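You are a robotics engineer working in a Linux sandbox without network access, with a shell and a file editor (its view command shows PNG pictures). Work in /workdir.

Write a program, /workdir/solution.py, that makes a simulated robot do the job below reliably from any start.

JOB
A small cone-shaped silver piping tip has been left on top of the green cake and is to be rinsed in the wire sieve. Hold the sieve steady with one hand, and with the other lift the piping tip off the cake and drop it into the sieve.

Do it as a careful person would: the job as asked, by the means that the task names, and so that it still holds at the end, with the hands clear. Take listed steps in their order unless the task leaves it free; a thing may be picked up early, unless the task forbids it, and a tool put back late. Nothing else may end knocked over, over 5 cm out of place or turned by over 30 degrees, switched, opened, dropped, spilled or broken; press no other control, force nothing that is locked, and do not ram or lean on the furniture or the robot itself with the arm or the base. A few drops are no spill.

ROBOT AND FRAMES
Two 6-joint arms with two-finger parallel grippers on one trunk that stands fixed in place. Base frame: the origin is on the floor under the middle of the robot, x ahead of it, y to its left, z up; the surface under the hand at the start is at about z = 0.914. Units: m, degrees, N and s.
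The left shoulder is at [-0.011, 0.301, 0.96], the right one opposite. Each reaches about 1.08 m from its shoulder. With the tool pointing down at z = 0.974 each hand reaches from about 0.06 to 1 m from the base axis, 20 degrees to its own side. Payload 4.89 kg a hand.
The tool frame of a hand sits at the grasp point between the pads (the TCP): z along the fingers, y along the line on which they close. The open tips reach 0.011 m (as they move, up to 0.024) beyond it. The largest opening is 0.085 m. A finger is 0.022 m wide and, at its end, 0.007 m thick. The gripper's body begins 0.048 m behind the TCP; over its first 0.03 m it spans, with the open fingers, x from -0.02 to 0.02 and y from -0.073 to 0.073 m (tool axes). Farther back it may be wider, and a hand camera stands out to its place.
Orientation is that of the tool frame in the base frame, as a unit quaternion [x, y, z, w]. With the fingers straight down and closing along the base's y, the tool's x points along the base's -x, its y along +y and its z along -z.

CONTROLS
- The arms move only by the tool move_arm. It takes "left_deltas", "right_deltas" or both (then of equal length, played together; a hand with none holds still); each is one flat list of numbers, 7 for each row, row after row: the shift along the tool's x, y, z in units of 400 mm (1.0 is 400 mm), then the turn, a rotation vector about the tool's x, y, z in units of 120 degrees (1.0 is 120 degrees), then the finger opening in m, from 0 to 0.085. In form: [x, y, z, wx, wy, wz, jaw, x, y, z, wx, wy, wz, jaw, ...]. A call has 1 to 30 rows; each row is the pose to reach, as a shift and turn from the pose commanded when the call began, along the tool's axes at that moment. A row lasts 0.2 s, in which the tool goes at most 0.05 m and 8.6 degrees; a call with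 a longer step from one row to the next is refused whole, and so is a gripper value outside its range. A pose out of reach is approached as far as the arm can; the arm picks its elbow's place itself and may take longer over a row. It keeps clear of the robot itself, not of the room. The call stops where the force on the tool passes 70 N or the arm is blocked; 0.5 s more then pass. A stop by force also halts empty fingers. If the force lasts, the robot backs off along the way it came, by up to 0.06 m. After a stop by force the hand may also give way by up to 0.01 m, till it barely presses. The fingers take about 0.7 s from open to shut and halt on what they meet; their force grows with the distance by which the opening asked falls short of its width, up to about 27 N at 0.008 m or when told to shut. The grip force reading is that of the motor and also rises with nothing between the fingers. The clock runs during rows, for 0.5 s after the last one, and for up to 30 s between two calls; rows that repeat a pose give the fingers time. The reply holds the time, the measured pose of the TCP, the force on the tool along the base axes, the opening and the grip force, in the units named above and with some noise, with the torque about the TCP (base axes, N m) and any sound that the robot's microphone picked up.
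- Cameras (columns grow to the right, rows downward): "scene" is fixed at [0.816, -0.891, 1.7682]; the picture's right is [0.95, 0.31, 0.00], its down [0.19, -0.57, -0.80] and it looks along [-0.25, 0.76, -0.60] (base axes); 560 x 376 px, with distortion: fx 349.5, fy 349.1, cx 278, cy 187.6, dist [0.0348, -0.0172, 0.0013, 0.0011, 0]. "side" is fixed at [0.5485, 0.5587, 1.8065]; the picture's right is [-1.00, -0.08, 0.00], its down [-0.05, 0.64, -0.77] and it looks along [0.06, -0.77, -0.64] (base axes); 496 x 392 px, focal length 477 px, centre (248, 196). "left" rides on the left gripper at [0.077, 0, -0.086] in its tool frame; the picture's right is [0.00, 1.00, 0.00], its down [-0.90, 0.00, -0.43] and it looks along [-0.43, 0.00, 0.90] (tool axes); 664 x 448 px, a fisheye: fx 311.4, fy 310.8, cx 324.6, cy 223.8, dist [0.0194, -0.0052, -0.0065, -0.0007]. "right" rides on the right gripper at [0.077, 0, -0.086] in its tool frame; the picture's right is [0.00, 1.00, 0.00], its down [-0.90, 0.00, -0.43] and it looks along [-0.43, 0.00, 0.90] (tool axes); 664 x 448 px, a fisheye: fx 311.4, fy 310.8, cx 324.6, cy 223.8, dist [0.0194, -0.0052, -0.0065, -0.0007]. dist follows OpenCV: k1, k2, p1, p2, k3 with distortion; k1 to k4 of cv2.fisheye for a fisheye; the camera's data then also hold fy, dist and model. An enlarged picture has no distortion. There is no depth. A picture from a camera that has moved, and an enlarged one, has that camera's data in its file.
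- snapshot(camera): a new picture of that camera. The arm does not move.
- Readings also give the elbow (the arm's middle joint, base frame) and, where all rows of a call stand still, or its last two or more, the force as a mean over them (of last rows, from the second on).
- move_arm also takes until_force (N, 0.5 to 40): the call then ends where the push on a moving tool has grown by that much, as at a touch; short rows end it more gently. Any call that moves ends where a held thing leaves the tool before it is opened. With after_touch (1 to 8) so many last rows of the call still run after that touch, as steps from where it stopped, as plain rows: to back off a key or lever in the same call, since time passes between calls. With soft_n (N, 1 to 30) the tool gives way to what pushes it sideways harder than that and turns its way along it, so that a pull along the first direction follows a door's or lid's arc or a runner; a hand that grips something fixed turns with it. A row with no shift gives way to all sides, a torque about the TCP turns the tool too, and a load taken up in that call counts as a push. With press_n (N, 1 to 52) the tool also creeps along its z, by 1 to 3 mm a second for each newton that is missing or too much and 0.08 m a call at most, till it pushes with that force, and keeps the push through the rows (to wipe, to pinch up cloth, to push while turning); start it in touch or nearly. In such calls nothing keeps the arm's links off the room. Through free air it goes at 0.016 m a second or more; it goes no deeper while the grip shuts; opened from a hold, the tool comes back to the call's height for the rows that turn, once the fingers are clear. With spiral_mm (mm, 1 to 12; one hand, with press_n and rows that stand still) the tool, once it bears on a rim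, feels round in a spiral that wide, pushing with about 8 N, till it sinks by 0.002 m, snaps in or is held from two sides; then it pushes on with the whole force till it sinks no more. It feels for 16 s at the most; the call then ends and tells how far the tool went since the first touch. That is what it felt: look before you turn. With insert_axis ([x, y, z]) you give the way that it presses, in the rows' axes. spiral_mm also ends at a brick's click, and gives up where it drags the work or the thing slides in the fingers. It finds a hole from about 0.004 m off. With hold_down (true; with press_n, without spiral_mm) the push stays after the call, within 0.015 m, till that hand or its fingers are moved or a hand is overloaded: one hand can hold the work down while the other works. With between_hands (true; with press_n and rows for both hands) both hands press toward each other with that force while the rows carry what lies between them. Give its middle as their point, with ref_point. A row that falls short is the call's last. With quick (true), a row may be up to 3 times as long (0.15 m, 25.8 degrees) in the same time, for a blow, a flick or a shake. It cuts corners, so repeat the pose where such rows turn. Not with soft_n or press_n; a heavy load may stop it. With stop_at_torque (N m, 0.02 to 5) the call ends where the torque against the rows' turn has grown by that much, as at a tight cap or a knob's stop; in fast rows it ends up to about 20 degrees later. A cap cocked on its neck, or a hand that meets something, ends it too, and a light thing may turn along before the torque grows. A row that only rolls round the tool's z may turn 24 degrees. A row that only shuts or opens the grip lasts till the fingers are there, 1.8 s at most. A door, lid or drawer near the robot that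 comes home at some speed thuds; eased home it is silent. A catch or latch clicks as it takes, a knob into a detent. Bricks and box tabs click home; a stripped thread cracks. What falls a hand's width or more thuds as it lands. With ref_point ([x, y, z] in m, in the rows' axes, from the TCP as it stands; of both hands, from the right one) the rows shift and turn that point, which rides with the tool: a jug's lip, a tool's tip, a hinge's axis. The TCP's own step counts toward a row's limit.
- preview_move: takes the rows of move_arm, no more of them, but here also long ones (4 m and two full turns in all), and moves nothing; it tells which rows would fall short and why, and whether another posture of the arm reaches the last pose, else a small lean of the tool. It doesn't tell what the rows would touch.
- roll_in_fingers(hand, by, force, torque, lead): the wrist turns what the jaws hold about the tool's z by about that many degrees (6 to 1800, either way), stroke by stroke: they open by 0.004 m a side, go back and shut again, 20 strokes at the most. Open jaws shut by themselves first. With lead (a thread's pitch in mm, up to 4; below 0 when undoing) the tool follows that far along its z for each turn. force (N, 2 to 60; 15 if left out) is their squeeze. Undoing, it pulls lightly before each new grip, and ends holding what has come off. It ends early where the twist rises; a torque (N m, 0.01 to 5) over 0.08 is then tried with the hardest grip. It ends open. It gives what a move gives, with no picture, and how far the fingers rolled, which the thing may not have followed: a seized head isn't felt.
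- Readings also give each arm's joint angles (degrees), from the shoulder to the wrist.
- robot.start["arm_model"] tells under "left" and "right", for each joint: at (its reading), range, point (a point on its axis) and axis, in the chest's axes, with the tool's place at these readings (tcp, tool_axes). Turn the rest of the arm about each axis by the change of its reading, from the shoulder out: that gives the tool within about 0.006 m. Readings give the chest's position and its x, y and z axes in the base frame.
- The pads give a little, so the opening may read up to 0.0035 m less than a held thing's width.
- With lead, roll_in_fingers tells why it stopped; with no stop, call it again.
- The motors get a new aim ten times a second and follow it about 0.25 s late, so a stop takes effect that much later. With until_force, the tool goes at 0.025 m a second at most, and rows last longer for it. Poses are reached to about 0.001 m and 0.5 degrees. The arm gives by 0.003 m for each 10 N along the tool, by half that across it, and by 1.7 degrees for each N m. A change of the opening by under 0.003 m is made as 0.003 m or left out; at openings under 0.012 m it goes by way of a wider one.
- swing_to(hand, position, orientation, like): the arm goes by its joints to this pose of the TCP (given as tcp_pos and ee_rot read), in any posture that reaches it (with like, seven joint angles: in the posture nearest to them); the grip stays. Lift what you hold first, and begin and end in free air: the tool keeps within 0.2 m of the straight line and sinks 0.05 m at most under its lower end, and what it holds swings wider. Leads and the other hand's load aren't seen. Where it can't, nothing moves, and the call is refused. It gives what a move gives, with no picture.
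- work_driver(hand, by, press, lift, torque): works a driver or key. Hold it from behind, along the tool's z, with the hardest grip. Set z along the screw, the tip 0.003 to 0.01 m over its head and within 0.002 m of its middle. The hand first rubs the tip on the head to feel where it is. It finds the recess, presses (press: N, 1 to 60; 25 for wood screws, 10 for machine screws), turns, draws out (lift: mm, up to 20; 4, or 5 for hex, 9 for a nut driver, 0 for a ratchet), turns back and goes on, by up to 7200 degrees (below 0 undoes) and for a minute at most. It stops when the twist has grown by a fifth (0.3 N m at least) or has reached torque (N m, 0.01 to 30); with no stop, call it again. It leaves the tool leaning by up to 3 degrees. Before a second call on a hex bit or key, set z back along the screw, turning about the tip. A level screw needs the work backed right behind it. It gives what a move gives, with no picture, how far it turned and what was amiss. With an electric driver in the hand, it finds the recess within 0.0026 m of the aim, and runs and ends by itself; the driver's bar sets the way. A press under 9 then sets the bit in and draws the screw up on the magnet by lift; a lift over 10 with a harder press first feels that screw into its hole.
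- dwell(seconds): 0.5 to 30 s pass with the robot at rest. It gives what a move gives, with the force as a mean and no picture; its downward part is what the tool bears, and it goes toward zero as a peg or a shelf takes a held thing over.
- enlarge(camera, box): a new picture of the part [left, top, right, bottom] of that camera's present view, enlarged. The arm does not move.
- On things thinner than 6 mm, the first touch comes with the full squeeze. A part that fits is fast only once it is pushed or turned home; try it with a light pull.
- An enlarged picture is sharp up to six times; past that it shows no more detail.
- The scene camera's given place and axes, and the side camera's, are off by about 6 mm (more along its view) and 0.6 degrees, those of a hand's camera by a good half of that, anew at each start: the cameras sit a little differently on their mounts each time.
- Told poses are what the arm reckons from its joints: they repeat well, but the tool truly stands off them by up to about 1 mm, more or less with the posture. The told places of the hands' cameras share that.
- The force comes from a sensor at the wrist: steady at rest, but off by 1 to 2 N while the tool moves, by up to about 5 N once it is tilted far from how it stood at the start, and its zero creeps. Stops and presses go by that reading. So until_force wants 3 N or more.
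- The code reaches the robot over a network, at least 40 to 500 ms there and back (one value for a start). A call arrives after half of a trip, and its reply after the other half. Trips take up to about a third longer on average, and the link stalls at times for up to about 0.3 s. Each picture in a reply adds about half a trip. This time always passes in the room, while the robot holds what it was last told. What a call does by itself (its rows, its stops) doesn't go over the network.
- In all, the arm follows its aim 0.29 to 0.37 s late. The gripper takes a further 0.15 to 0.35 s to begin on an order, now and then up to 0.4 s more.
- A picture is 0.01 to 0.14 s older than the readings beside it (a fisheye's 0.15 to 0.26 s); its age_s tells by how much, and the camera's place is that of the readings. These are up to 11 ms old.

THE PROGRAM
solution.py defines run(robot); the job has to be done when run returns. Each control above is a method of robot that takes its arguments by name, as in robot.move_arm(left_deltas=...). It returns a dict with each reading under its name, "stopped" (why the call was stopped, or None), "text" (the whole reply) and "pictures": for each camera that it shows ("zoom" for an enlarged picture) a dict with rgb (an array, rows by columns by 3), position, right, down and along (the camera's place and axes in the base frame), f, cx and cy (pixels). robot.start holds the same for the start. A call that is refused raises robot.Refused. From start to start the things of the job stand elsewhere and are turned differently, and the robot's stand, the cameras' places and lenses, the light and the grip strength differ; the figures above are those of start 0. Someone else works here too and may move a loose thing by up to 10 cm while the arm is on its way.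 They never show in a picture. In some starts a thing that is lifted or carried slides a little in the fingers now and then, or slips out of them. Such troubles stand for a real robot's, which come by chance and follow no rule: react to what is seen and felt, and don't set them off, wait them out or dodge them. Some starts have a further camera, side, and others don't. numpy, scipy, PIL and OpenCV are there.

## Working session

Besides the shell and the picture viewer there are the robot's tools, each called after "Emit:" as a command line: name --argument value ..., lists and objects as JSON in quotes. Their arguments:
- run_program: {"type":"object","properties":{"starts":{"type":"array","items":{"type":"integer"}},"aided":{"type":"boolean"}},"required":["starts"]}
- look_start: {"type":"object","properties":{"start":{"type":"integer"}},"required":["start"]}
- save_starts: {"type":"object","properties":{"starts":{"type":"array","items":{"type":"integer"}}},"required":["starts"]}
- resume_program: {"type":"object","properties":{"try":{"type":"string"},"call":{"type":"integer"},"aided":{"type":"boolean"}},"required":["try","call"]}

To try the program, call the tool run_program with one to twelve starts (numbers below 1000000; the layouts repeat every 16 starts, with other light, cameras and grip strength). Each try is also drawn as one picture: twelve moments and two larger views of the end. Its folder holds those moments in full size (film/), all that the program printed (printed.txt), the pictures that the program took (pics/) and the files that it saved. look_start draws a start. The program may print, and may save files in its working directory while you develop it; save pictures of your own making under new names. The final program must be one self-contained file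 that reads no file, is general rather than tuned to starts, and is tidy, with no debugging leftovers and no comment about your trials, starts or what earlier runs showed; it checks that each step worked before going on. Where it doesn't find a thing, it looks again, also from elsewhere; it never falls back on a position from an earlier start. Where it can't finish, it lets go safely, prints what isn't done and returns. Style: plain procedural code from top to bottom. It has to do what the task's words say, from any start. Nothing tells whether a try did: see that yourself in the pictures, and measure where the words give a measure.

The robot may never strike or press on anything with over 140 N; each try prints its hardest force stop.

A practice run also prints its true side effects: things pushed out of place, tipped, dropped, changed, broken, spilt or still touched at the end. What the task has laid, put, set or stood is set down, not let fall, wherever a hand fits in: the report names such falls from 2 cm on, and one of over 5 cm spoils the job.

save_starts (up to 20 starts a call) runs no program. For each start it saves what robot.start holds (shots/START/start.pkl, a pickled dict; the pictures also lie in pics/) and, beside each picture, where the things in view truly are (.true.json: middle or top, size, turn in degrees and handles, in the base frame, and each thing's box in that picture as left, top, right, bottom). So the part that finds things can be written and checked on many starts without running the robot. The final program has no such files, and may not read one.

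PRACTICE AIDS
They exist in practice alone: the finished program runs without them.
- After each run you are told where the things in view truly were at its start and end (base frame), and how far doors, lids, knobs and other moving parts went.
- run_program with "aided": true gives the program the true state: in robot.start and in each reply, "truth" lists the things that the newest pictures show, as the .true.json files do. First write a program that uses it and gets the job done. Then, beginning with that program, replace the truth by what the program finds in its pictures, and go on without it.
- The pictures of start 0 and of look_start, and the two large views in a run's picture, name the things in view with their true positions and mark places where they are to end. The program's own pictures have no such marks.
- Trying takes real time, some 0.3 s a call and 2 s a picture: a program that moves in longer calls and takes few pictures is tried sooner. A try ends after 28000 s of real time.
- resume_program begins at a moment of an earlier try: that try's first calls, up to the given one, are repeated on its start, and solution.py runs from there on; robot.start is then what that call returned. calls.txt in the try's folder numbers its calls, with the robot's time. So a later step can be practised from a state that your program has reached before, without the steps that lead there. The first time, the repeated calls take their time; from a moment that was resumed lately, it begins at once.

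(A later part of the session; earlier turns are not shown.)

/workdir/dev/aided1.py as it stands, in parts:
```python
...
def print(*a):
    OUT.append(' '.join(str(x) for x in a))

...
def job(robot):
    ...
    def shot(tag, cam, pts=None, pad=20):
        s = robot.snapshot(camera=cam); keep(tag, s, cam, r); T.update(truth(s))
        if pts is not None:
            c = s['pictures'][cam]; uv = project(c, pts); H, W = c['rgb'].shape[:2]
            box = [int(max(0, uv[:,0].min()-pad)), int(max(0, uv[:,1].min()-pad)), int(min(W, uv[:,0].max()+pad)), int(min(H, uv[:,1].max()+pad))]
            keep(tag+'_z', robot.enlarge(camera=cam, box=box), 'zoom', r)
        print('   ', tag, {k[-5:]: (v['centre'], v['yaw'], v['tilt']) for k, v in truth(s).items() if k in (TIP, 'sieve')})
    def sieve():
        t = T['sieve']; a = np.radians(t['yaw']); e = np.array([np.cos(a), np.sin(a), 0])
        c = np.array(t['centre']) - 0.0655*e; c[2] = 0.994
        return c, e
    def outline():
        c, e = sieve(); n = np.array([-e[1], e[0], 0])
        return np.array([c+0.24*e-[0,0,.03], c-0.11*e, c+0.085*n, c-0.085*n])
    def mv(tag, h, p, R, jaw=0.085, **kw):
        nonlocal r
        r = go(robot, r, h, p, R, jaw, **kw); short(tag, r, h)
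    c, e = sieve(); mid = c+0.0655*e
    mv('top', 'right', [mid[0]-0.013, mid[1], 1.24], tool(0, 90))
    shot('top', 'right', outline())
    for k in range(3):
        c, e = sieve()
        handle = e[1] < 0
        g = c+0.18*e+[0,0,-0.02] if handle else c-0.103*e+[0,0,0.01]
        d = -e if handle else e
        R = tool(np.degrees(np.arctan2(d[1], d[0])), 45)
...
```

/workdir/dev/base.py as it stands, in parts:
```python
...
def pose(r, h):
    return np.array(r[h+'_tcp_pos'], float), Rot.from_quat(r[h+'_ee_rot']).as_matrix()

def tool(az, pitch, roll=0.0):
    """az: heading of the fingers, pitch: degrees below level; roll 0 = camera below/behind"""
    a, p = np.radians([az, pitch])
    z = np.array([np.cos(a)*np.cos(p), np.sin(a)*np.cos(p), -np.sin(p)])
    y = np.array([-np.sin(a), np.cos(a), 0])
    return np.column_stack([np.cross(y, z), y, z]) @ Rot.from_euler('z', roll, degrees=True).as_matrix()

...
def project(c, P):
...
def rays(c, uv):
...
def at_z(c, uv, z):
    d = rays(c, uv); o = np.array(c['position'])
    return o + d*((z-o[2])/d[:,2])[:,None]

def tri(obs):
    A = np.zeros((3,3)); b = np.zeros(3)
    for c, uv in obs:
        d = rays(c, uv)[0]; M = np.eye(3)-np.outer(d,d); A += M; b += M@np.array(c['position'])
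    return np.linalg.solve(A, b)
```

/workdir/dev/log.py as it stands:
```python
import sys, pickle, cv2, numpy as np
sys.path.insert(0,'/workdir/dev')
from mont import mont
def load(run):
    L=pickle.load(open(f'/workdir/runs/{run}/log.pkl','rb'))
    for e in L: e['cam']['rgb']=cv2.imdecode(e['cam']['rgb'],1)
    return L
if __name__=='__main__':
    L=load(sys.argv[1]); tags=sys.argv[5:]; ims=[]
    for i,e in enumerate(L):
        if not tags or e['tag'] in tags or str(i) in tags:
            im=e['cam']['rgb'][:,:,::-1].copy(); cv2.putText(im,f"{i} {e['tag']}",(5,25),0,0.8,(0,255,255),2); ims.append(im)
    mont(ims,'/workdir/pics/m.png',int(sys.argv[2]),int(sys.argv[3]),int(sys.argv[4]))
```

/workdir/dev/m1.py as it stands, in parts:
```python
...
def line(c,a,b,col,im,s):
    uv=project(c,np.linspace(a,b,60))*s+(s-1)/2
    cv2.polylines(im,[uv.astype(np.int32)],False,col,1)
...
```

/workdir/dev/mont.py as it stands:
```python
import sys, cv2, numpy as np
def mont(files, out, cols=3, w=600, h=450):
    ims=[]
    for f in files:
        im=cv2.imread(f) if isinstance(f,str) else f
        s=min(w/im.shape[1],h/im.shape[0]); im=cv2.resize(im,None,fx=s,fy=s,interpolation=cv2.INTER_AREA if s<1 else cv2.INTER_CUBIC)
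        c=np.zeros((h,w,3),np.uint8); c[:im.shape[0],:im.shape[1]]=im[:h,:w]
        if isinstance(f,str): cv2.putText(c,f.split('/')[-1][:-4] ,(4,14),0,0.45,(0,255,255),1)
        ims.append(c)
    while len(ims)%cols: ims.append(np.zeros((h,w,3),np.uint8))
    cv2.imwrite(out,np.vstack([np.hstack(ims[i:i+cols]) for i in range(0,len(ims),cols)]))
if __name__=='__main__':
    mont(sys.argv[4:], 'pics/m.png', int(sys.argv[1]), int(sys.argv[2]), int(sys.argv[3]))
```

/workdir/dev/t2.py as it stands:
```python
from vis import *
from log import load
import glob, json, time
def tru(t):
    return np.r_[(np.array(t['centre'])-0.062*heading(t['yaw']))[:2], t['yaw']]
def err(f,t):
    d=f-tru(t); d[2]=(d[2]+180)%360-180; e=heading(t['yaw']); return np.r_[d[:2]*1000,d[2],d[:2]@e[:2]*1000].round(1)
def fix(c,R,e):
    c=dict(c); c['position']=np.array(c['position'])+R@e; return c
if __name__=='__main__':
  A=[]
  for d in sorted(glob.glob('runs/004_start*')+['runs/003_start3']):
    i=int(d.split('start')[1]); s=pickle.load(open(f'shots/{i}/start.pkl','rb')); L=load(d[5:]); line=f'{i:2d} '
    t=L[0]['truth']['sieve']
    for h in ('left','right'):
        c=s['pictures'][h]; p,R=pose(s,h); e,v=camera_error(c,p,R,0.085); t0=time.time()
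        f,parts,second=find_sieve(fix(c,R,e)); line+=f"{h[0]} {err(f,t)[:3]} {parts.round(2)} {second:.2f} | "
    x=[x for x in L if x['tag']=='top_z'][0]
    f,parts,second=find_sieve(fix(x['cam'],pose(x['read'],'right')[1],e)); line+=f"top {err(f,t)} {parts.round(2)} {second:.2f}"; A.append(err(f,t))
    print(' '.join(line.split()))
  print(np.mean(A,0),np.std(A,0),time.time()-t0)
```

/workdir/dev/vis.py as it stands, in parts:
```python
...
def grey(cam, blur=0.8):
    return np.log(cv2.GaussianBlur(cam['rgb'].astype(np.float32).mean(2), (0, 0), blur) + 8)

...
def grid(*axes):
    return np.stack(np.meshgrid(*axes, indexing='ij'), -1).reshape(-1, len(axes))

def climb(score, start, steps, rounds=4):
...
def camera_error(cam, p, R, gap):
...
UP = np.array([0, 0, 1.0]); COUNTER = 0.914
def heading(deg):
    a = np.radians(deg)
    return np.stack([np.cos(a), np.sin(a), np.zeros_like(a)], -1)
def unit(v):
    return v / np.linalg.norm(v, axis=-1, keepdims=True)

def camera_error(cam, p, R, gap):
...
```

View /workdir/pics/m.png

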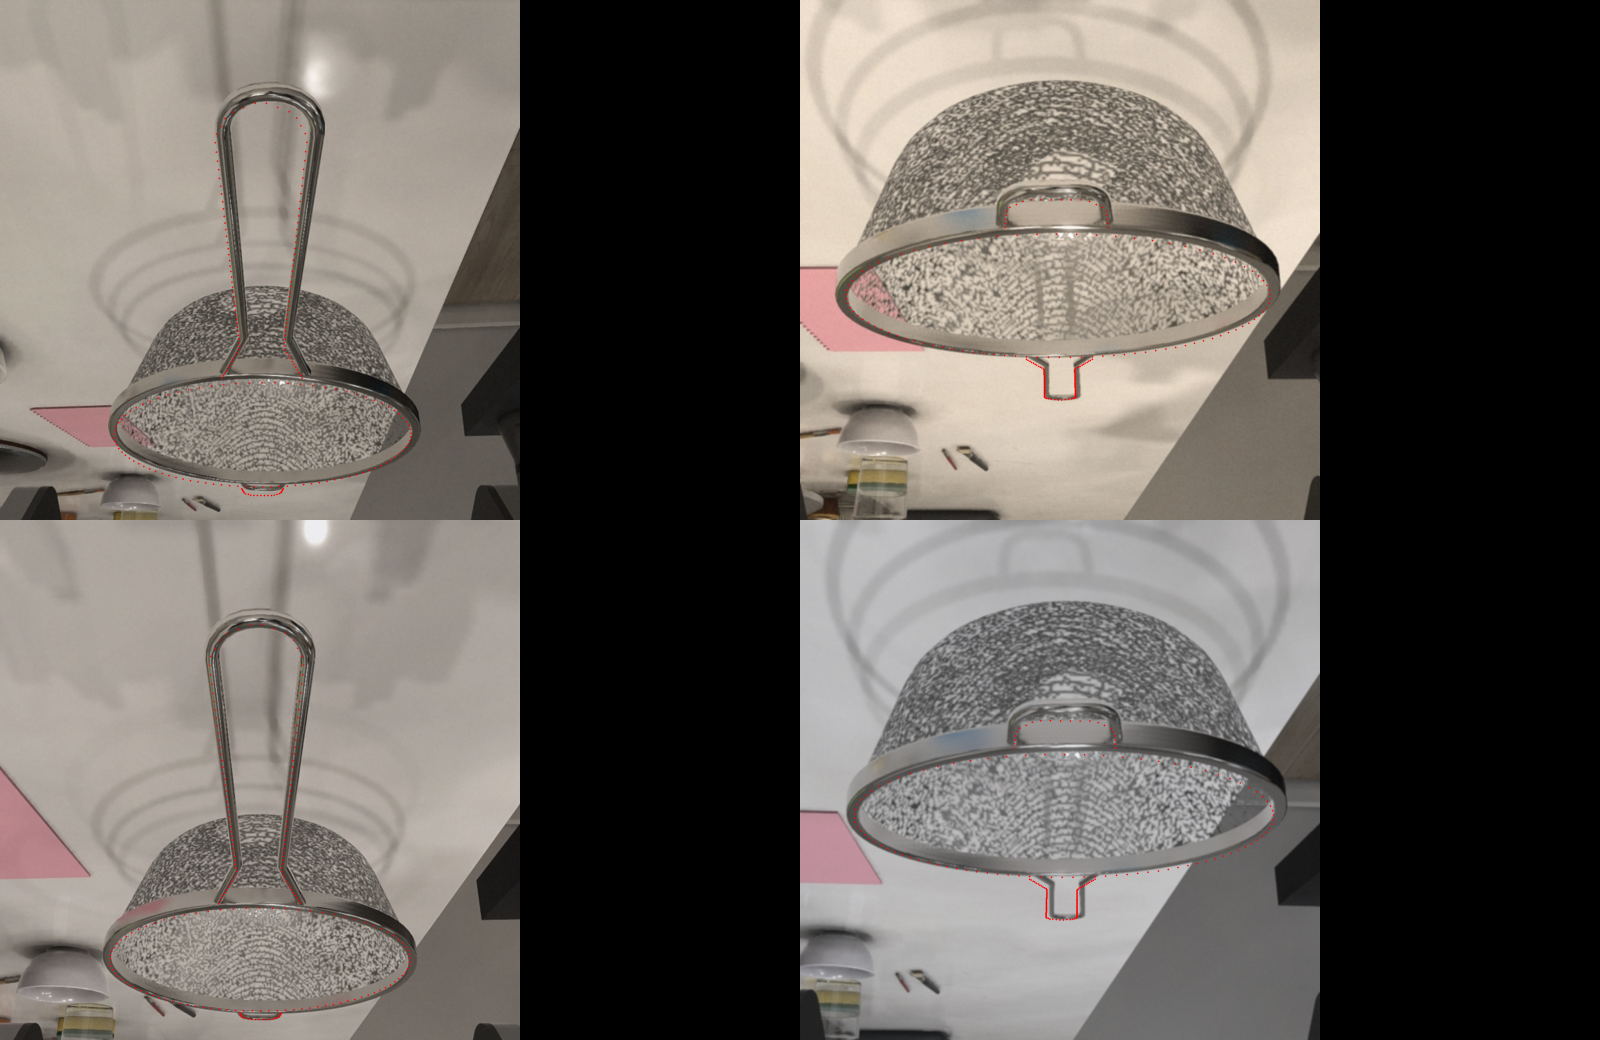

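```bash
cd /workdir; cat >> dev/vis.py <<'EOF'

RIM_Z = 0.992
from scipy.ndimage import map_coordinates
def pixels(image, uv):
    return map_coordinates(image, uv.T[::-1], order=1, cval=np.nan)
CAKE = [(0, 0.104), (-0.151, 0.104)]
TIP = [(0, 0.0125), (0.033, 0.0079), (0.042, 0.0038)]
def rings(base, axis, profile):
    a = np.linspace(0, 2*np.pi, 32, endpoint=False)[:, None]
    u = unit(np.cross(axis, [0.6, 0, 0.8] if abs(axis[2]) < 0.5 else [1, 0, 0]))
    circle = np.cos(a)*u + np.sin(a)*np.cross(axis, u)
    return np.vstack([base + h*axis + r*circle for h, r in profile])

def contrast(image, cam, body, reach):
    hull = cv2.convexHull(project(cam, body).astype(np.float32))[:, 0]
    hull = np.vstack([hull, hull[:1]])
    run = np.r_[0, np.cumsum(np.linalg.norm(np.diff(hull, axis=0), axis=1))]
    at = np.linspace(0, run[-1], 96, endpoint=False)
    edge = np.column_stack([np.interp(at, run, hull[:, k]) for k in (0, 1)])
    out = unit(np.roll(edge, -1, 0) - np.roll(edge, 1, 0))[:, ::-1]*[1, -1]
    out *= reach*cam['f']/np.linalg.norm(body.mean(0) - cam['position'])
    return np.nan_to_num(pixels(image, edge + out) - pixels(image, edge - out))

def chroma(cam):
    c = np.log(cv2.GaussianBlur(cam['rgb'].astype(np.float32), (0, 0), 1.0) + 20)
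    return c[..., 1] - 0.35*c[..., 0] - 0.65*c[..., 2]

def cake_patch(cam, neutral):
    green = chroma(cam) - neutral
    n, lab, st, _ = cv2.connectedComponentsWithStats(cv2.morphologyEx((green > 0.12).astype(np.uint8), cv2.MORPH_OPEN, np.ones((3, 3))))
    return green, lab == 1 + np.argmax(st[1:, 4])

def find_cake(cam, neutral):
    green, patch = cake_patch(cam, neutral)
    img = cv2.GaussianBlur(patch.astype(np.float32), (0, 0), 1.0)
    v, u = np.nonzero(patch)
    d = unit(rays(cam, np.column_stack([u, v])[::7]).mean(0))
    guess = cam['position'] + d*cam['f']*np.sqrt(0.037/patch.sum()) + 0.075*UP
    best = guess
    for reach, step in ((0.02, 0.01), (0.006, 0.003), (0.002, 0.001)):
        best, val = climb(lambda ts: [-contrast(img, cam, rings(t, UP, CAKE), reach).mean() for t in ts], best, [step]*3, 1)
    return best, val, guess

def tip_body(x, y, floor, turn=None):
    if turn is None:
        return rings(np.array([x, y, floor]), UP, TIP)
    axis = unit(heading(turn) - 0.14*UP)
    return rings(np.array([x, y, floor+0.0101]) - 0.016*axis, axis, TIP)

def fit_tip(cam, near, floor, lying=False):
    px = cam['f']/np.linalg.norm(near - cam['position'])
    along = unit((near - cam['position'])*[1, 1, 0]); across = np.cross(UP, along)
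    def place(t):
        xy = near + t[0]*along + t[1]*across
        return xy[0], xy[1], floor, (t[2] if lying else None)
    tries = grid(np.arange(-0.04, 0.041, 0.004), np.arange(-0.01, 0.0101, 0.002), np.arange(0, 360, 20) if lying else [0])
    best = None
    for reach in (0.002, 0.001, 0.0005):
        img = grey(cam, 0.4*reach*px)
        score = lambda ts: [np.tanh(contrast(img, cam, tip_body(*place(t)), reach)/0.12).mean() for t in ts]
        if best is None: best = tries[np.argmax(score(tries))]
        best, val = climb(score, best, np.array([1, 0.5, 3000*lying])*reach, 1)
    return place(best), val

def tip_spots(cam, neutral, cake):
    green, patch = cake_patch(cam, neutral)
    hull = cv2.fillConvexPoly(np.zeros(patch.shape, np.uint8), cv2.convexHull(cv2.findNonZero(patch.astype(np.uint8))), 1)
    top = cv2.fillConvexPoly(np.zeros(patch.shape, np.uint8), cv2.convexHull(project(cam, rings(cake, UP, [(0, 0.1)])).astype(np.int32)), 1)
    plain = (green < 0.55*np.median(green[patch & (top > 0)])) & (top > 0) & (cv2.erode(hull, np.ones((3, 3))) > 0)
    n, lab, st, cen = cv2.connectedComponentsWithStats(cv2.morphologyEx(plain.astype(np.uint8), cv2.MORPH_OPEN, np.ones((3, 3))))
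    order = 1+np.argsort(-st[1:, 4])
    return [(at_z(cam, cen[k], cake[2]+0.018)[0], st[k, 4]) for k in order[:3]]
EOF
cat > dev/t6.py <<'EOF'
from t2 import *
A={};C=[]
for d in sorted(glob.glob('runs/004_start*')+['runs/003_start3']):
    i=int(d.split('start')[1]); s=pickle.load(open(f'shots/{i}/start.pkl','rb')); L=load(d[5:]); line=f'{i:2d} '
    e,v=camera_error(s['pictures']['left'],*pose(s,'left'),0.085); neutral=np.median(chroma(s['pictures']['left'])[130:260,130:530])
    get=lambda tag:[(fix(x['cam'],pose(x['read'],'left')[1],e),x['truth']) for x in L if x['tag']==tag][-1]
    ck=[x['truth']['green cake']['centre'] for x in L if 'green cake' in x['truth']][0]; ck=np.array([ck[0],ck[1],1.197])
    for tag in ('look1','look2'):
        c,T=get(tag); tip=np.array(T['large star piping tip']['centre'])
        cake,val,guess=find_cake(c,neutral); g,patch=cake_patch(c,neutral); C.append((cake-ck)*1000)
        sp=tip_spots(c,neutral,cake)
        line+=f"cake {((cake-ck)*1000).round(0)} {val:.2f} g{np.median(g[patch]):.2f} spot {((sp[0][0]-tip)[:2]*1000).round(0)} {[int(a) for _,a in sp]} | "
    for tag in ('look1_z','look2_z','tpre_z'):
        c,T=get(tag); tip=np.array(T['large star piping tip']['centre']); t0=time.time()
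        f,val=fit_tip(c,tip+[0.015,0.004,0],1.197); er=(np.array(f[:2])-tip[:2])*1000; A.setdefault(tag,[]).append(er)
        line+=f" {er.round(1)} {val:.2f}"
    print(' '.join(line.split()))
for k,a in A.items(): print(k,np.mean(a,0),np.std(a,0))
print(np.mean(C[::2],0),np.std(C[::2],0),np.mean(C[1::2],0),np.std(C[1::2],0),time.time()-t0)
EOF
python3 dev/t6.py
```

```text
3 cake [-7. -2. 9.] 0.34 g0.21 spot [-9. -2.] [180] | cake [ 3. -0. -7.] 0.83 g0.21 spot [20. -8.] [541] | [-3.7 0.3] 0.79 [-3.9 1.2] 0.79 [-5.4 0.6] 0.62
0 cake [ 5. 0. -7.] 0.75 g0.22 spot [12. -3.] [285] | cake [ 3. 0. -5.] 0.83 g0.23 spot [ 9. -1.] [799] | [-3.1 1.2] 0.85 [-1.9 0.1] 0.83 [-1.9 0. ] 0.75
1 cake [-7. 5. 13.] 0.31 g0.21 spot [-1. -0.] [132] | cake [ 2. 1. -4.] 0.75 g0.21 spot [22. -2.] [563] | [-0.4 2.3] 0.79 [-1.5 1.1] 0.80 [-3. 1.] 0.64
10 cake [ 4. 1. -7.] 0.74 g0.22 spot [15. -1.] [254] | cake [ 5. 1. -6.] 0.85 g0.22 spot [15. 1.] [687] | [-2.9 1.8] 0.81 [-1.9 0.8] 0.79 [-2.4 0.5] 0.77
11 cake [ 3. -2. -8.] 0.76 g0.21 spot [23. -8.] [176] | cake [ 2. -0. -6.] 0.76 g0.21 spot [16. -3.] [534] | [-5.6 1.4] 0.71 [-5.5 0.7] 0.66 [-5. 1.3] 0.43
15 cake [ 6. -1. -4.] 0.78 g0.20 spot [37. -6.] [96] | cake [ 5. 1. -3.] 0.78 g0.20 spot [36. 0.] [412] | [ 1.8 -0.3] 0.81 [2.6 0.3] 0.77 [0.6 0. ] 0.74
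2 cake [ 5. -1. 0.] 0.74 g0.23 spot [30. -5.] [100] | cake [ 4. -1. -1.] 0.83 g0.24 spot [24. -1.] [434] | [ 4.7 -1.1] 0.86 [ 2.1 -0.9] 0.79 [ 0.1 -0.7] 0.80
4 cake [ 5. -3. -6.] 0.67 g0.23 spot [-23. -29.] [814, 197] | cake [ 4. -2. -5.] 0.82 g0.22 spot [14. -0.] [638] | [-1.7 0.1] 0.84 [-2. -0.2] 0.80 [-1.9 -0. ] 0.77
5 cake [ 3. -3. -5.] 0.78 g0.20 spot [ 37. -11.] [58] | cake [ 2. -2. -4.] 0.72 g0.20 spot [33. -4.] [411] | [-1.6 -2.5] 0.81 [-0.9 -1.8] 0.76 [-1.9 -1.3] 0.73
6 cake [ 3. -3. -5.] 0.75 g0.22 spot [19. -4.] [187] | cake [ 3. -1. -5.] 0.88 g0.22 spot [22. 3.] [567] | [-2.8 -0.6] 0.87 [-3.5 -1.3] 0.81 [-4.4 -0.4] 0.67
7 cake [ 5. -1. -3.] 0.74 g0.22 spot [ 7. -4.] [343] | cake [ 4. 0. -1.] 0.86 g0.23 spot [ 5. -2.] [870] | [ 1.8 -0.2] 0.84 [2.1 0.1] 0.81 [ 1.6 -0.1] 0.83
8 cake [ 5. -0. -6.] 0.77 g0.21 spot [21. 1.] [195] | cake [ 4. 1. -4.] 0.85 g0.21 spot [-11. 0.] [212] | [-1.4 1.8] 0.84 [-2.6 0.1] 0.82 [-2.9 0.3] 0.78
9 cake [ 4. -4. -6.] 0.76 g0.20 spot [14. -3.] [269] | cake [ 3. -3. -5.] 0.85 g0.21 spot [14. -1.] [686, 101, 12] | [-3. -1.3] 0.77 [-3.4 -1.7] 0.69 [-4. -1.6] 0.71
look1_z [-1.3865  0.2246] [2.653  1.3549]
look2_z [-1.5706 -0.1104] [2.3766 0.9792]
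tpre_z [-2.3512 -0.0323] [2.0481 0.8117]
[ 2.7435 -1.0655 -2.6642] [4.235  2.0985 6.2022] [ 3.3336 -0.3496 -4.2508] [1.1075 1.4011 1.6725] 0.1235358715057373
```

```bash
cd /workdir; python3 - <<'EOF'
s=open('dev/aided1.py').read()
head=s[:s.index("    c, e = sieve(); mid")]
open('solution.py','w').write(open('dev/base.py').read()+head+'''
    mv('a','left',[0.55,0.15,1.25],tool(0,45),0.021)
    mv('b','right',[0.47,-0.10,1.34],tool(90,45))
    shot('side','right',np.array([[0.58,0.15,1.2],[0.33,0.15,1.45]]),5)
    mv('b','right',[0.40,-0.35,1.35],tool(0,70))
    for p,pt in (([0.62,0.05,1.42],30),([0.72,0.15,1.26],20),([0.66,-0.1,1.22],20)):
        mv('c','left',p,tool(0,pt))
        shot('cab','left')
''')
EOF
```

```text
(no output)
```

Emit:
run_program --starts '[7]' --aided true

```text
start 7: the program ran to its end; ended at 19 s after 11 calls; force stops 0; side effects: none; picture: runs/005_start7/film.png
truly, at the start (base frame, m): sieve middle [0.516, -0.037, 0.96], turned 86.0 degrees; large star piping tip middle [0.823, 0.151, 1.218], turned -95.0 degrees
truly, at the end (base frame, m): sieve middle [0.516, -0.037, 0.96], turned 86.0 degrees; large star piping tip middle [0.823, 0.151, 1.218], turned -95.0 degrees; small gold pearl middle [0.708, -0.152, 0.922], turned -90.0 degrees; small gold pearl middle [0.716, -0.143, 0.922], turned -90.0 degrees; small gold pearl middle [0.716, -0.152, 0.922], turned -90.0 degrees; small gold pearl middle [0.726, -0.14, 0.922], turned -90.0 degrees; white pearl dish middle [0.715, -0.14, 0.924], turned -90.0 degrees; small gold pearl middle [0.705, -0.164, 0.922], turned -90.0 degrees; small gold pearl middle [0.712, -0.159, 0.922], turned -90.0 degrees; small gold pearl middle [0.725, -0.153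, 0.922], turned -90.0 degrees; small gold pearl middle [0.731, -0.147, 0.922], turned -90.0 degrees; small gold pearl middle [0.721, -0.161, 0.922], turned -90.0 degrees; small gold pearl middle [0.737, -0.141, 0.922], turned -90.0 degrees; small gold pearl middle [0.71, -0.172, 0.922], turned -90.0 degrees; small gold pearl middle [0.718, -0.169, 0.922], turned -90.0 degrees; small gold pearl middle [0.729, -0.16, 0.922], turned -90.0 degrees
truly, parts that move: turntable platter turns from 0 (shut) to 360 (open) degrees: 0 at the start, 0 to 0 on the way, 0 at the end; third wall cupboard cupboard door turns from 0 (shut) to 94 (open) degrees: 0 at the start, 0 to 0 on the way, 0 at the end
```

```bash
cd /workdir; cat > dev/t7.py <<'EOF'
from t2 import *
from mont import mont
s=pickle.load(open('shots/7/start.pkl','rb')); L=load('005_start7')
E={h:camera_error(s['pictures'][h],*pose(s,h),0.085)[0] for h in('left','right')}
x=L[1]; c=fix(x['cam'],pose(x['read'],'right')[1],E['right']); p,R=pose(x['read'],'left')
zz,xx=np.meshgrid(np.arange(-0.30,0.04,0.0004),np.arange(-0.11,0.12,0.0004))
P=p+zz[...,None]*R[:,2]+xx[...,None]*R[:,0]-0.012*R[:,1]
uv=project(c,P.reshape(-1,3)).reshape(*zz.shape,2).astype(np.float32)
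im=cv2.remap(c['rgb'],uv[...,0],uv[...,1],cv2.INTER_CUBIC)[:,:,::-1]; im=(255*(im/255.)**0.6).astype(np.uint8)
for k in range(-30,5,2):
    for j in range(-10,12,2):
        cv2.circle(im,(int((k/100+0.3)/0.0004),int((j/100+0.11)/0.0004)),2,(0,0,255) if k%10 or j%10 else (0,255,0),-1)
ims=[im]; K=np.array([0.885,0.203,0])
for x in L[2:4]:
    c=fix(x['cam'],pose(x['read'],'left')[1],E['left']); im=cv2.resize(c['rgb'][:,:,::-1],None,fx=2,fy=2)
    for a,b in (([-0.005,-0.5,1.365],[-0.005,0.5,1.365]),([-0.043,-0.186,1.385],[-0.043,-0.186,1.59]),([-0.043,-0.11,1.385],[-0.043,-0.11,1.59])):
        for u in project(c,K+np.linspace(a,b,60))*2+0.5: cv2.circle(im,(int(u[0]),int(u[1])),2,(0,0,255),-1)
    ims.append(im[330:,200:1050])
mont(ims,'pics/m.png',2,850,575)
EOF
python3 dev/t7.py
```

```text
(no output)
```

View /workdir/pics/m.png

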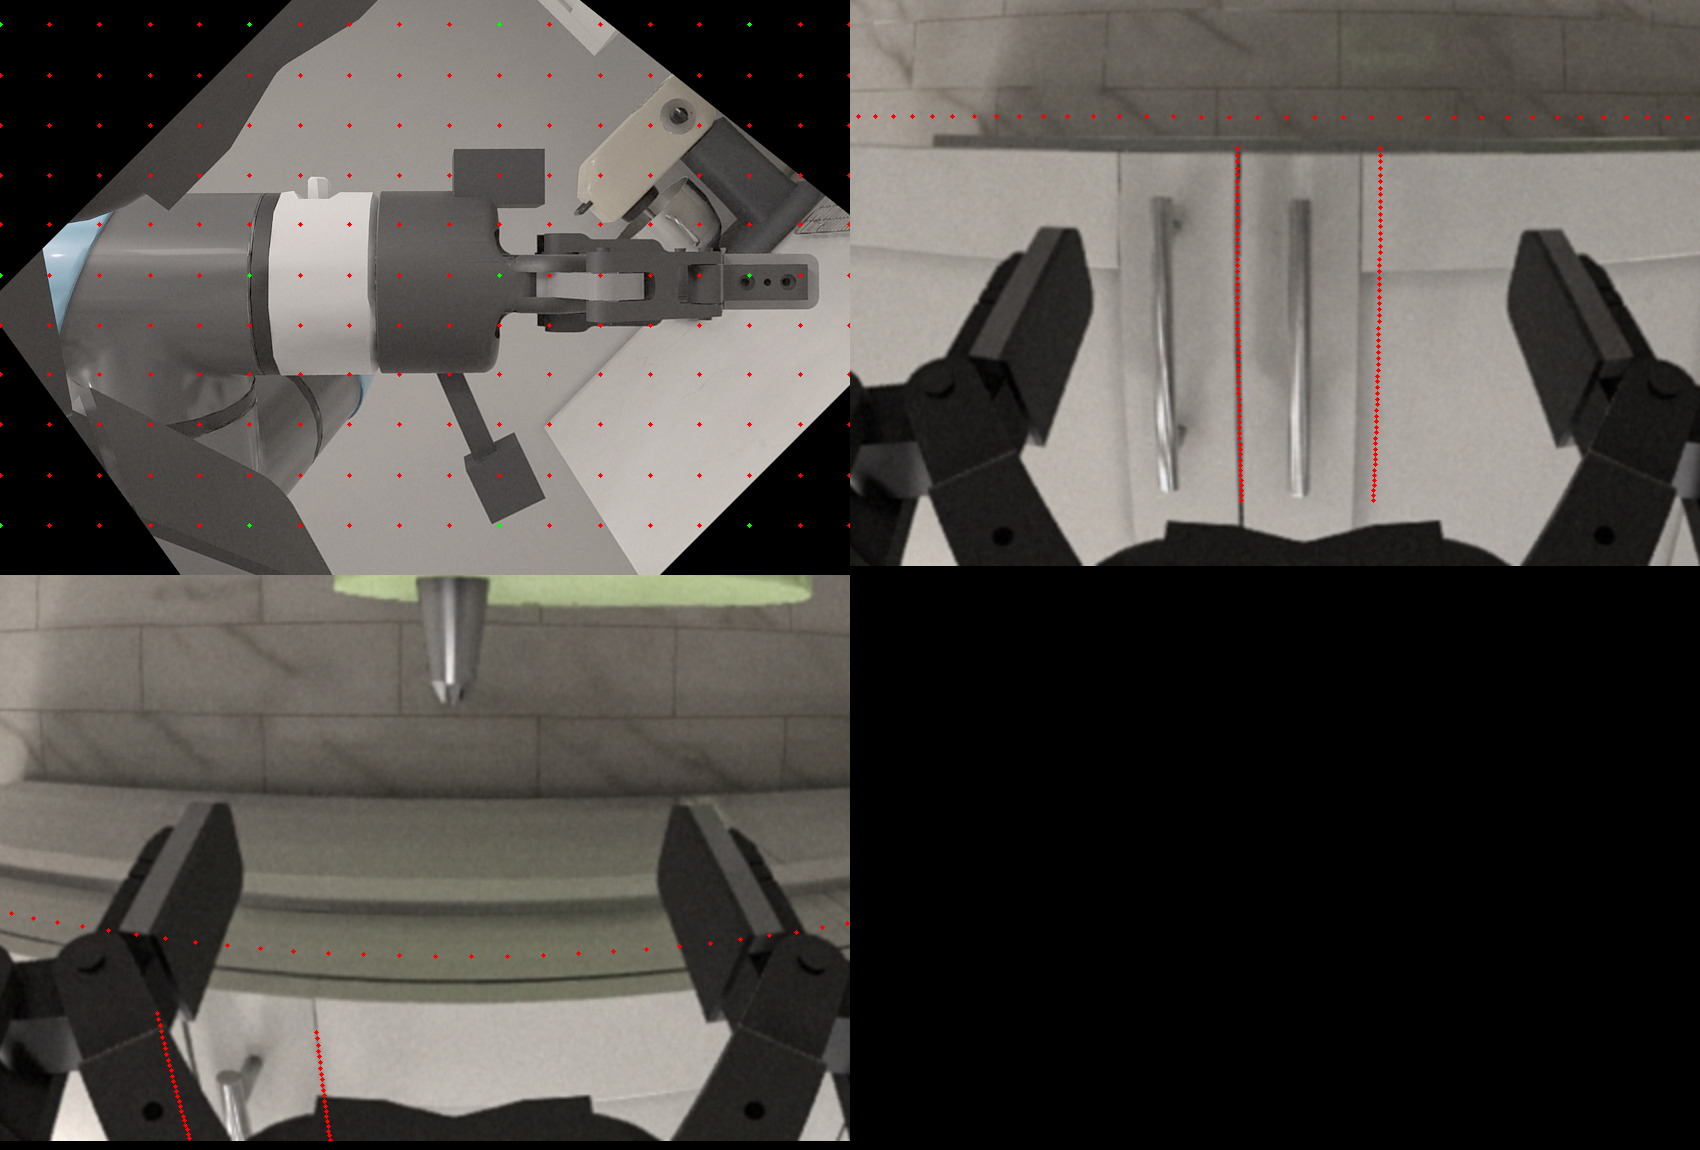

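```bash
cd /workdir; cat > dev/t8.py <<'EOF'
from t2 import *
s=pickle.load(open('shots/7/start.pkl','rb')); L=load('005_start7')
e=camera_error(s['pictures']['left'],*pose(s,'left'),0.085)[0]
c1,c2=[fix(x['cam'],pose(x['read'],'left')[1],e) for x in L[2:4]]; K=np.array([0.885,0.203,0])
f1=lambda u,v:((u-850+200-.5)/2,(v+330-.5)/2); f2=lambda u,v:((u+200-.5)/2,(v-575+330-.5)/2)
print('edge at door gap',tri([(c1,f1(1361,153)),(c2,f2(314,998))])-K)
print('bar bottom',tri([(c1,f1(1300,201)),(c2,f2(229,1078))])-K)
b=tri([(c1,f1(1300,201)),(c2,f2(229,1078))])
for u in (f1(1162,199),f1(1298,496)):
    d=rays(c1,u)[0]; print(c1['position']+d*(b[0]-c1['position'][0])/d[0]-K)
EOF
python3 dev/t8.py
```

```text
edge at door gap [-0.0126 -0.1173  1.3865]
bar bottom [-0.0494 -0.1526  1.4124]
[-0.0494 -0.2253  1.412 ]
[-0.0494 -0.1535  1.5821]
```

```bash
cd /workdir; cat > dev/main.py <<'EOF'
"""Hold the wire sieve with the right hand; with the left, lift the piping tip off the cake and drop it in.

A hand's pose is the array (x, y, z, heading, pitch): the TCP, the heading of the fingers and their angle below
level, in degrees. The jaws always close level, with the hand's camera below or behind the fingers.
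The dict `job` holds the newest reading and all that has been found so far.
"""
import cv2
import numpy as np
from scipy.ndimage import map_coordinates
from scipy.spatial.transform import Rotation

UP = np.array([0.0, 0.0, 1.0])
OPEN = 0.085
COUNTER = 0.914

# The sieve leans toward its handle. Its pose is (x, y, heading of the handle), taken at the middle of the rim.
RIM_Z = COUNTER + 0.078
RIM_RADIUS = 0.0865
SIEVE_SLOPE = 0.11
HOOK_WIRE = [(-0.090, 0.0155), (-0.104, 0.0137), (-0.1095, 0.008), (-0.1095, 0.0)]
HANDLE_WIRE = [(0.090, 0.0188), (0.119, 0.009), (0.226, 0.0116), (0.233, 0.008), (0.2365, 0.0)]
SIEVE_GRIPS = [(0.176, 0.026), (-0.106, 0.033)]  # handle and hook: place along the sieve, width

# Round things, as (height, radius) of their circles.
PLATTER_TOP = COUNTER + 0.132
PLATTER_RADIUS = 0.152
CAKE_TOP = PLATTER_TOP + 0.151
CAKE_RADIUS = 0.104
CAKE = [(PLATTER_TOP, CAKE_RADIUS), (CAKE_TOP, CAKE_RADIUS)]
BOWL = [(0.0, 0.087), (-0.012, 0.085), (-0.03, 0.079), (-0.048, 0.069), (-0.064, 0.056)]
TIP = [(0.0, 0.0125), (0.033, 0.0079), (0.042, 0.0038)]

# The wall cupboard and its bar handles, as boxes (low corner, high corner) about the cake's axis.
CUPBOARD = [((-0.02, -0.6, 1.38), (0.4, 1.5, 2.5)), ((-0.06, -0.24, 1.405), (0.0, -0.14, 1.6))]


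# ---------------------------------------------------------------- geometry

def unit(v):
    return v / np.linalg.norm(v, axis=-1, keepdims=True)


def heading(degrees):
    a = np.radians(degrees)
    return np.stack([np.cos(a), np.sin(a), np.zeros_like(a)], axis=-1)


def wrapped(degrees):
    return (degrees + 180) % 360 - 180


def grid(*axes):
    return np.stack(np.meshgrid(*axes, indexing="ij"), axis=-1).reshape(-1, len(axes))


def climb(score, best, steps, rounds):
    """Pattern search for the highest score, halving the steps each round; score takes many tries at once."""
    steps = np.array(steps, float)
    pattern = grid(*[np.arange(-2, 3) if step else [0] for step in steps])
    for level in range(rounds):
        for _ in range(5):
            tries = best + pattern * steps / 2 ** level
            values = score(tries)
            k = np.argmax(values)
            best = tries[k]
            if np.abs(pattern[k]).max() < 2:
                break
    return best, values[k]


def round_body(base, axis, circles):
    """Points on the circles of a round thing."""
    a = np.linspace(0, 2 * np.pi, 32, endpoint=False)[:, None]
    side = unit(np.cross(axis, UP if abs(axis[2]) < 0.5 else [1.0, 0.0, 0.0]))
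    circle = np.cos(a) * side + np.sin(a) * np.cross(axis, side)
    return np.vstack([base + height * axis + radius * circle for height, radius in circles])


def on_sieve(poses, points):
    """Where points (along, across) of the rim's plane lie, for each of the sieve's poses."""
    poses = np.atleast_2d(poses)
    along = heading(poses[:, 2])[:, None]
    middle = np.column_stack([poses[:, :2], np.full(len(poses), RIM_Z)])[:, None]
    return middle + points[:, :1] * (along - SIEVE_SLOPE * UP) + points[:, 1:] * np.cross(UP, along)


def sieve_wires():
    """Points on the rim, the hook and the handle, each with its outward direction."""
    ring = heading(np.arange(0.0, 360.0, 4.0))[:, :2]
    wires = [(RIM_RADIUS * ring, ring)]
    for corners in (np.array(HOOK_WIRE), np.array(HANDLE_WIRE)):
        points, outward = [], []
        for a, b in zip(corners, corners[1:]):
            n = int(np.linalg.norm(b - a) / 0.003) + 1
            points += [a + (k + 0.5) / n * (b - a) for k in range(n)]
            outward += [np.sign(a[0]) * unit(np.array([a[1] - b[1], b[0] - a[0]]))] * n
        wires.append(tuple(np.vstack([half, np.array(half) * [1, -1]]) for half in (points, outward)))
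    return wires


def bowl_bottom(sieve):
    return np.array([sieve[0], sieve[1], COUNTER]) + 0.01 * heading(sieve[2])


def tip_body(place, turn):
    """The tip at a place on a surface: standing (turn None), or lying with its point toward that heading."""
    if turn is None:
        return round_body(place, UP, TIP)
    axis = unit(heading(turn) - 0.14 * UP)
    return round_body(place + 0.010 * UP - 0.016 * axis, axis, TIP)


# ---------------------------------------------------------------- cameras

def project(cam, points):
    x, y, z = np.array([cam["right"], cam["down"], cam["along"]]) @ (np.reshape(points, (-1, 3)) - cam["position"]).T
    k = cam.get("dist")
    if cam.get("model") == "fisheye":
        r = np.hypot(x, y) + 1e-12
        t = np.arctan2(r, z)
        scale = t * np.polyval([k[3], k[2], k[1], k[0], 1], t * t) / r
        u, v = x * scale, y * scale
    else:
        u, v = x / np.maximum(z, 1e-3), y / np.maximum(z, 1e-3)
        if k is not None:
            r2 = np.minimum(u * u + v * v, 2.0)
            scale = np.polyval([k[4], k[1], k[0], 1], r2)
            u, v = (u * scale + 2 * k[2] * u * v + k[3] * (r2 + 2 * u * u),
                    v * scale + 2 * k[3] * u * v + k[2] * (r2 + 2 * v * v))
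    return np.column_stack([cam["cx"] + cam["f"] * u, cam["cy"] + cam.get("fy", cam["f"]) * v])


def rays(cam, pixels):
    """Unit directions, in the base frame, in which these pixels look."""
    bent = (np.reshape(pixels, (-1, 2)) - [cam["cx"], cam["cy"]]) / [cam["f"], cam.get("fy", cam["f"])]
    k = cam.get("dist")
    if cam.get("model") == "fisheye":
        r = np.linalg.norm(bent, axis=1) + 1e-12
        t = r
        for _ in range(6):
            t = r / np.polyval([k[3], k[2], k[1], k[0], 1], t * t)
        local = np.column_stack([bent * (np.sin(t) / r)[:, None], np.cos(t)])
    else:
        if k is not None:
            bent = cv2.undistortPoints(bent[:, None], np.eye(3), np.array(k, float))[:, 0]
        local = unit(np.column_stack([bent, np.ones(len(bent))]))
    return local @ np.array([cam["right"], cam["down"], cam["along"]])


def on_level(cam, pixel, z):
    """Where a pixel's ray meets the level z."""
    ray = rays(cam, pixel)[0]
    return cam["position"] + ray * (z - cam["position"][2]) / min(ray[2], -1e-3)


def pixels_per_m(cam, point):
    return cam["f"] / np.linalg.norm(point - cam["position"])


def read(image, pixels):
    return map_coordinates(image, pixels.T[::-1], order=1, cval=np.nan)


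def sample(image, cam, points):
    return read(image, project(cam, points)).reshape(points.shape[:-1])


def brightness(cam, blur):
    return np.log(cv2.GaussianBlur(cam["rgb"].astype(np.float32).mean(axis=2), (0, 0), blur) + 8)


def greenness(cam):
    return np.log(cv2.GaussianBlur(cam["rgb"].astype(np.float32), (0, 0), 1.0) + 20) @ np.float32([-0.35, 1, -0.65])


def neutral_greenness(cam):
    """The camera's colour cast, from the white and grey that fill most of a wide picture."""
    top = cam["rgb"].max(axis=2)
    return np.median(greenness(cam)[(top > 60) & (top < 250)])


def mount_error(cam, reading, hand):
    """How far a hand's camera sits from its told place (tool axes), from where it sees the open fingers."""
    tcp, axes = tool_frame(reading, hand)
    image = brightness(cam, 0.8)
    edge, outward = [], []
    for side in (-1, 1):
        y = side * OPEN / 2
        corners = np.array([[0.011, y + side * 0.007, 0.011], [0.011, y, 0.011], [-0.011, y, 0.011], [-0.011, y, -0.026]])
        for a, b, out in zip(corners, corners[1:], ([0.7, 0, 0.7], [0, -side, 0], [0, -side, 0])):
            edge += [a + t * (b - a) for t in np.linspace(0.1, 0.9, 8)]
            outward += [out] * 8
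    outward = np.array(outward) @ axes.T

    def score(shifts, reach=0.0005):
        at = tcp + (np.array(edge) - shifts[:, None]) @ axes.T
        step = sample(image, cam, at + reach * outward) - sample(image, cam, at - reach * outward)
        return np.tanh(np.nan_to_num(step)).mean(axis=1)

    span = np.arange(-0.012, 0.0121, 0.0015)
    tries = grid(span, span, 1.5 * span)
    shift, value = climb(score, tries[np.argmax(score(tries, 0.001))], [0.0005] * 3, 3)
    return shift if value > 0.2 else np.zeros(3)


def corrected(job, cam, name):
    """The picture, with a hand's camera at its true place."""
    position = np.array(cam["position"], float)
    if name in job["mount"]:
        position += tool_frame(job["reading"], name)[1] @ job["mount"][name]
    return dict(cam, position=position)


def picture(robot, job, name):
    return corrected(job, robot.snapshot(camera=name)["pictures"][name], name)


def close_up(robot, job, wide, points):
    """An enlarged picture of these points, from the left hand, whose present wide picture is given."""
    pixels = project(wide, points)
    size = np.array(wide["rgb"].shape[1::-1])
    low = np.clip(pixels.min(axis=0) - 8, 0, size - 60)
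    high = np.clip(pixels.max(axis=0) + 8, low + 60, size)
    reply = robot.enlarge(camera="left", box=[int(v) for v in (*low, *high)])
    return corrected(job, reply["pictures"]["zoom"], "left")


# ---------------------------------------------------------------- finding things in a picture

def blobs(mask):
    """The labels of a mask's patches, and (label, area, middle) of each patch, the largest first."""
    opened = cv2.morphologyEx(mask.astype(np.uint8), cv2.MORPH_OPEN, np.ones((3, 3), np.uint8))
    count, labels, stats, middles = cv2.connectedComponentsWithStats(opened)
    return labels, sorted(((k, stats[k, cv2.CC_STAT_AREA], middles[k]) for k in range(1, count)), key=lambda b: -b[1])


def filled_hull(shape, pixels):
    return cv2.fillConvexPoly(np.zeros(shape, np.uint8), cv2.convexHull(np.round(pixels).astype(np.int32)), 1) > 0


def outline_steps(image, cam, body, reach):
    """Outside less inside, all round the outline that a convex body would have in the picture."""
    hull = cv2.convexHull(project(cam, body).astype(np.float32))[:, 0]
    hull = np.vstack([hull, hull[:1]])
    run = np.r_[0, np.cumsum(np.linalg.norm(np.diff(hull, axis=0), axis=1))]
    at = np.linspace(0, run[-1], 96, endpoint=False)
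    edge = np.column_stack([np.interp(at, run, hull[:, k]) for k in (0, 1)])
    outward = unit(np.roll(edge, -1, axis=0) - np.roll(edge, 1, axis=0) + 1e-9)[:, ::-1] * [1, -1]
    outward *= reach * pixels_per_m(cam, body.mean(axis=0))
    return np.nan_to_num(read(image, edge + outward) - read(image, edge - outward))


def sieve_in(cam):
    """The sieve's pose, by matching its rim, hook and handle to thin dark lines; None if it isn't there."""
    scale = cam["f"] / (1.1 * (cam["position"][2] - RIM_Z))
    kernel = cv2.getStructuringElement(cv2.MORPH_ELLIPSE, (2 * int(0.0045 * scale + 1) + 1,) * 2)
    thin = np.tanh(cv2.morphologyEx(brightness(cam, 0.5), cv2.MORPH_BLACKHAT, kernel) / 0.25)
    thin = cv2.GaussianBlur(thin, (0, 0), max(0.7, 0.0008 * scale))
    wires = sieve_wires()

    def score(poses):
        total = 0
        for (points, outward), weight in zip(wires, (0.45, 0.1, 0.45)):
            on, beside = (sample(thin, cam, on_sieve(poses, at)) for at in (points, points + 0.006 * outward))
            total = total + weight * np.nan_to_num(on - beside).mean(axis=1)
        return total

    xs, ys = np.arange(0.15, 0.95, 0.003), np.arange(-0.75, 0.75, 0.003)
    from_above = np.nan_to_num(sample(thin, cam, grid(xs, ys, [RIM_Z]))).reshape(len(xs), len(ys))
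    dx, dy = np.mgrid[-35:36, -35:36] * 0.003
    radius, sector = np.hypot(dx, dy), np.degrees(np.arctan2(dy, dx)) % 360 // 30
    arcs = []
    for k in range(12):
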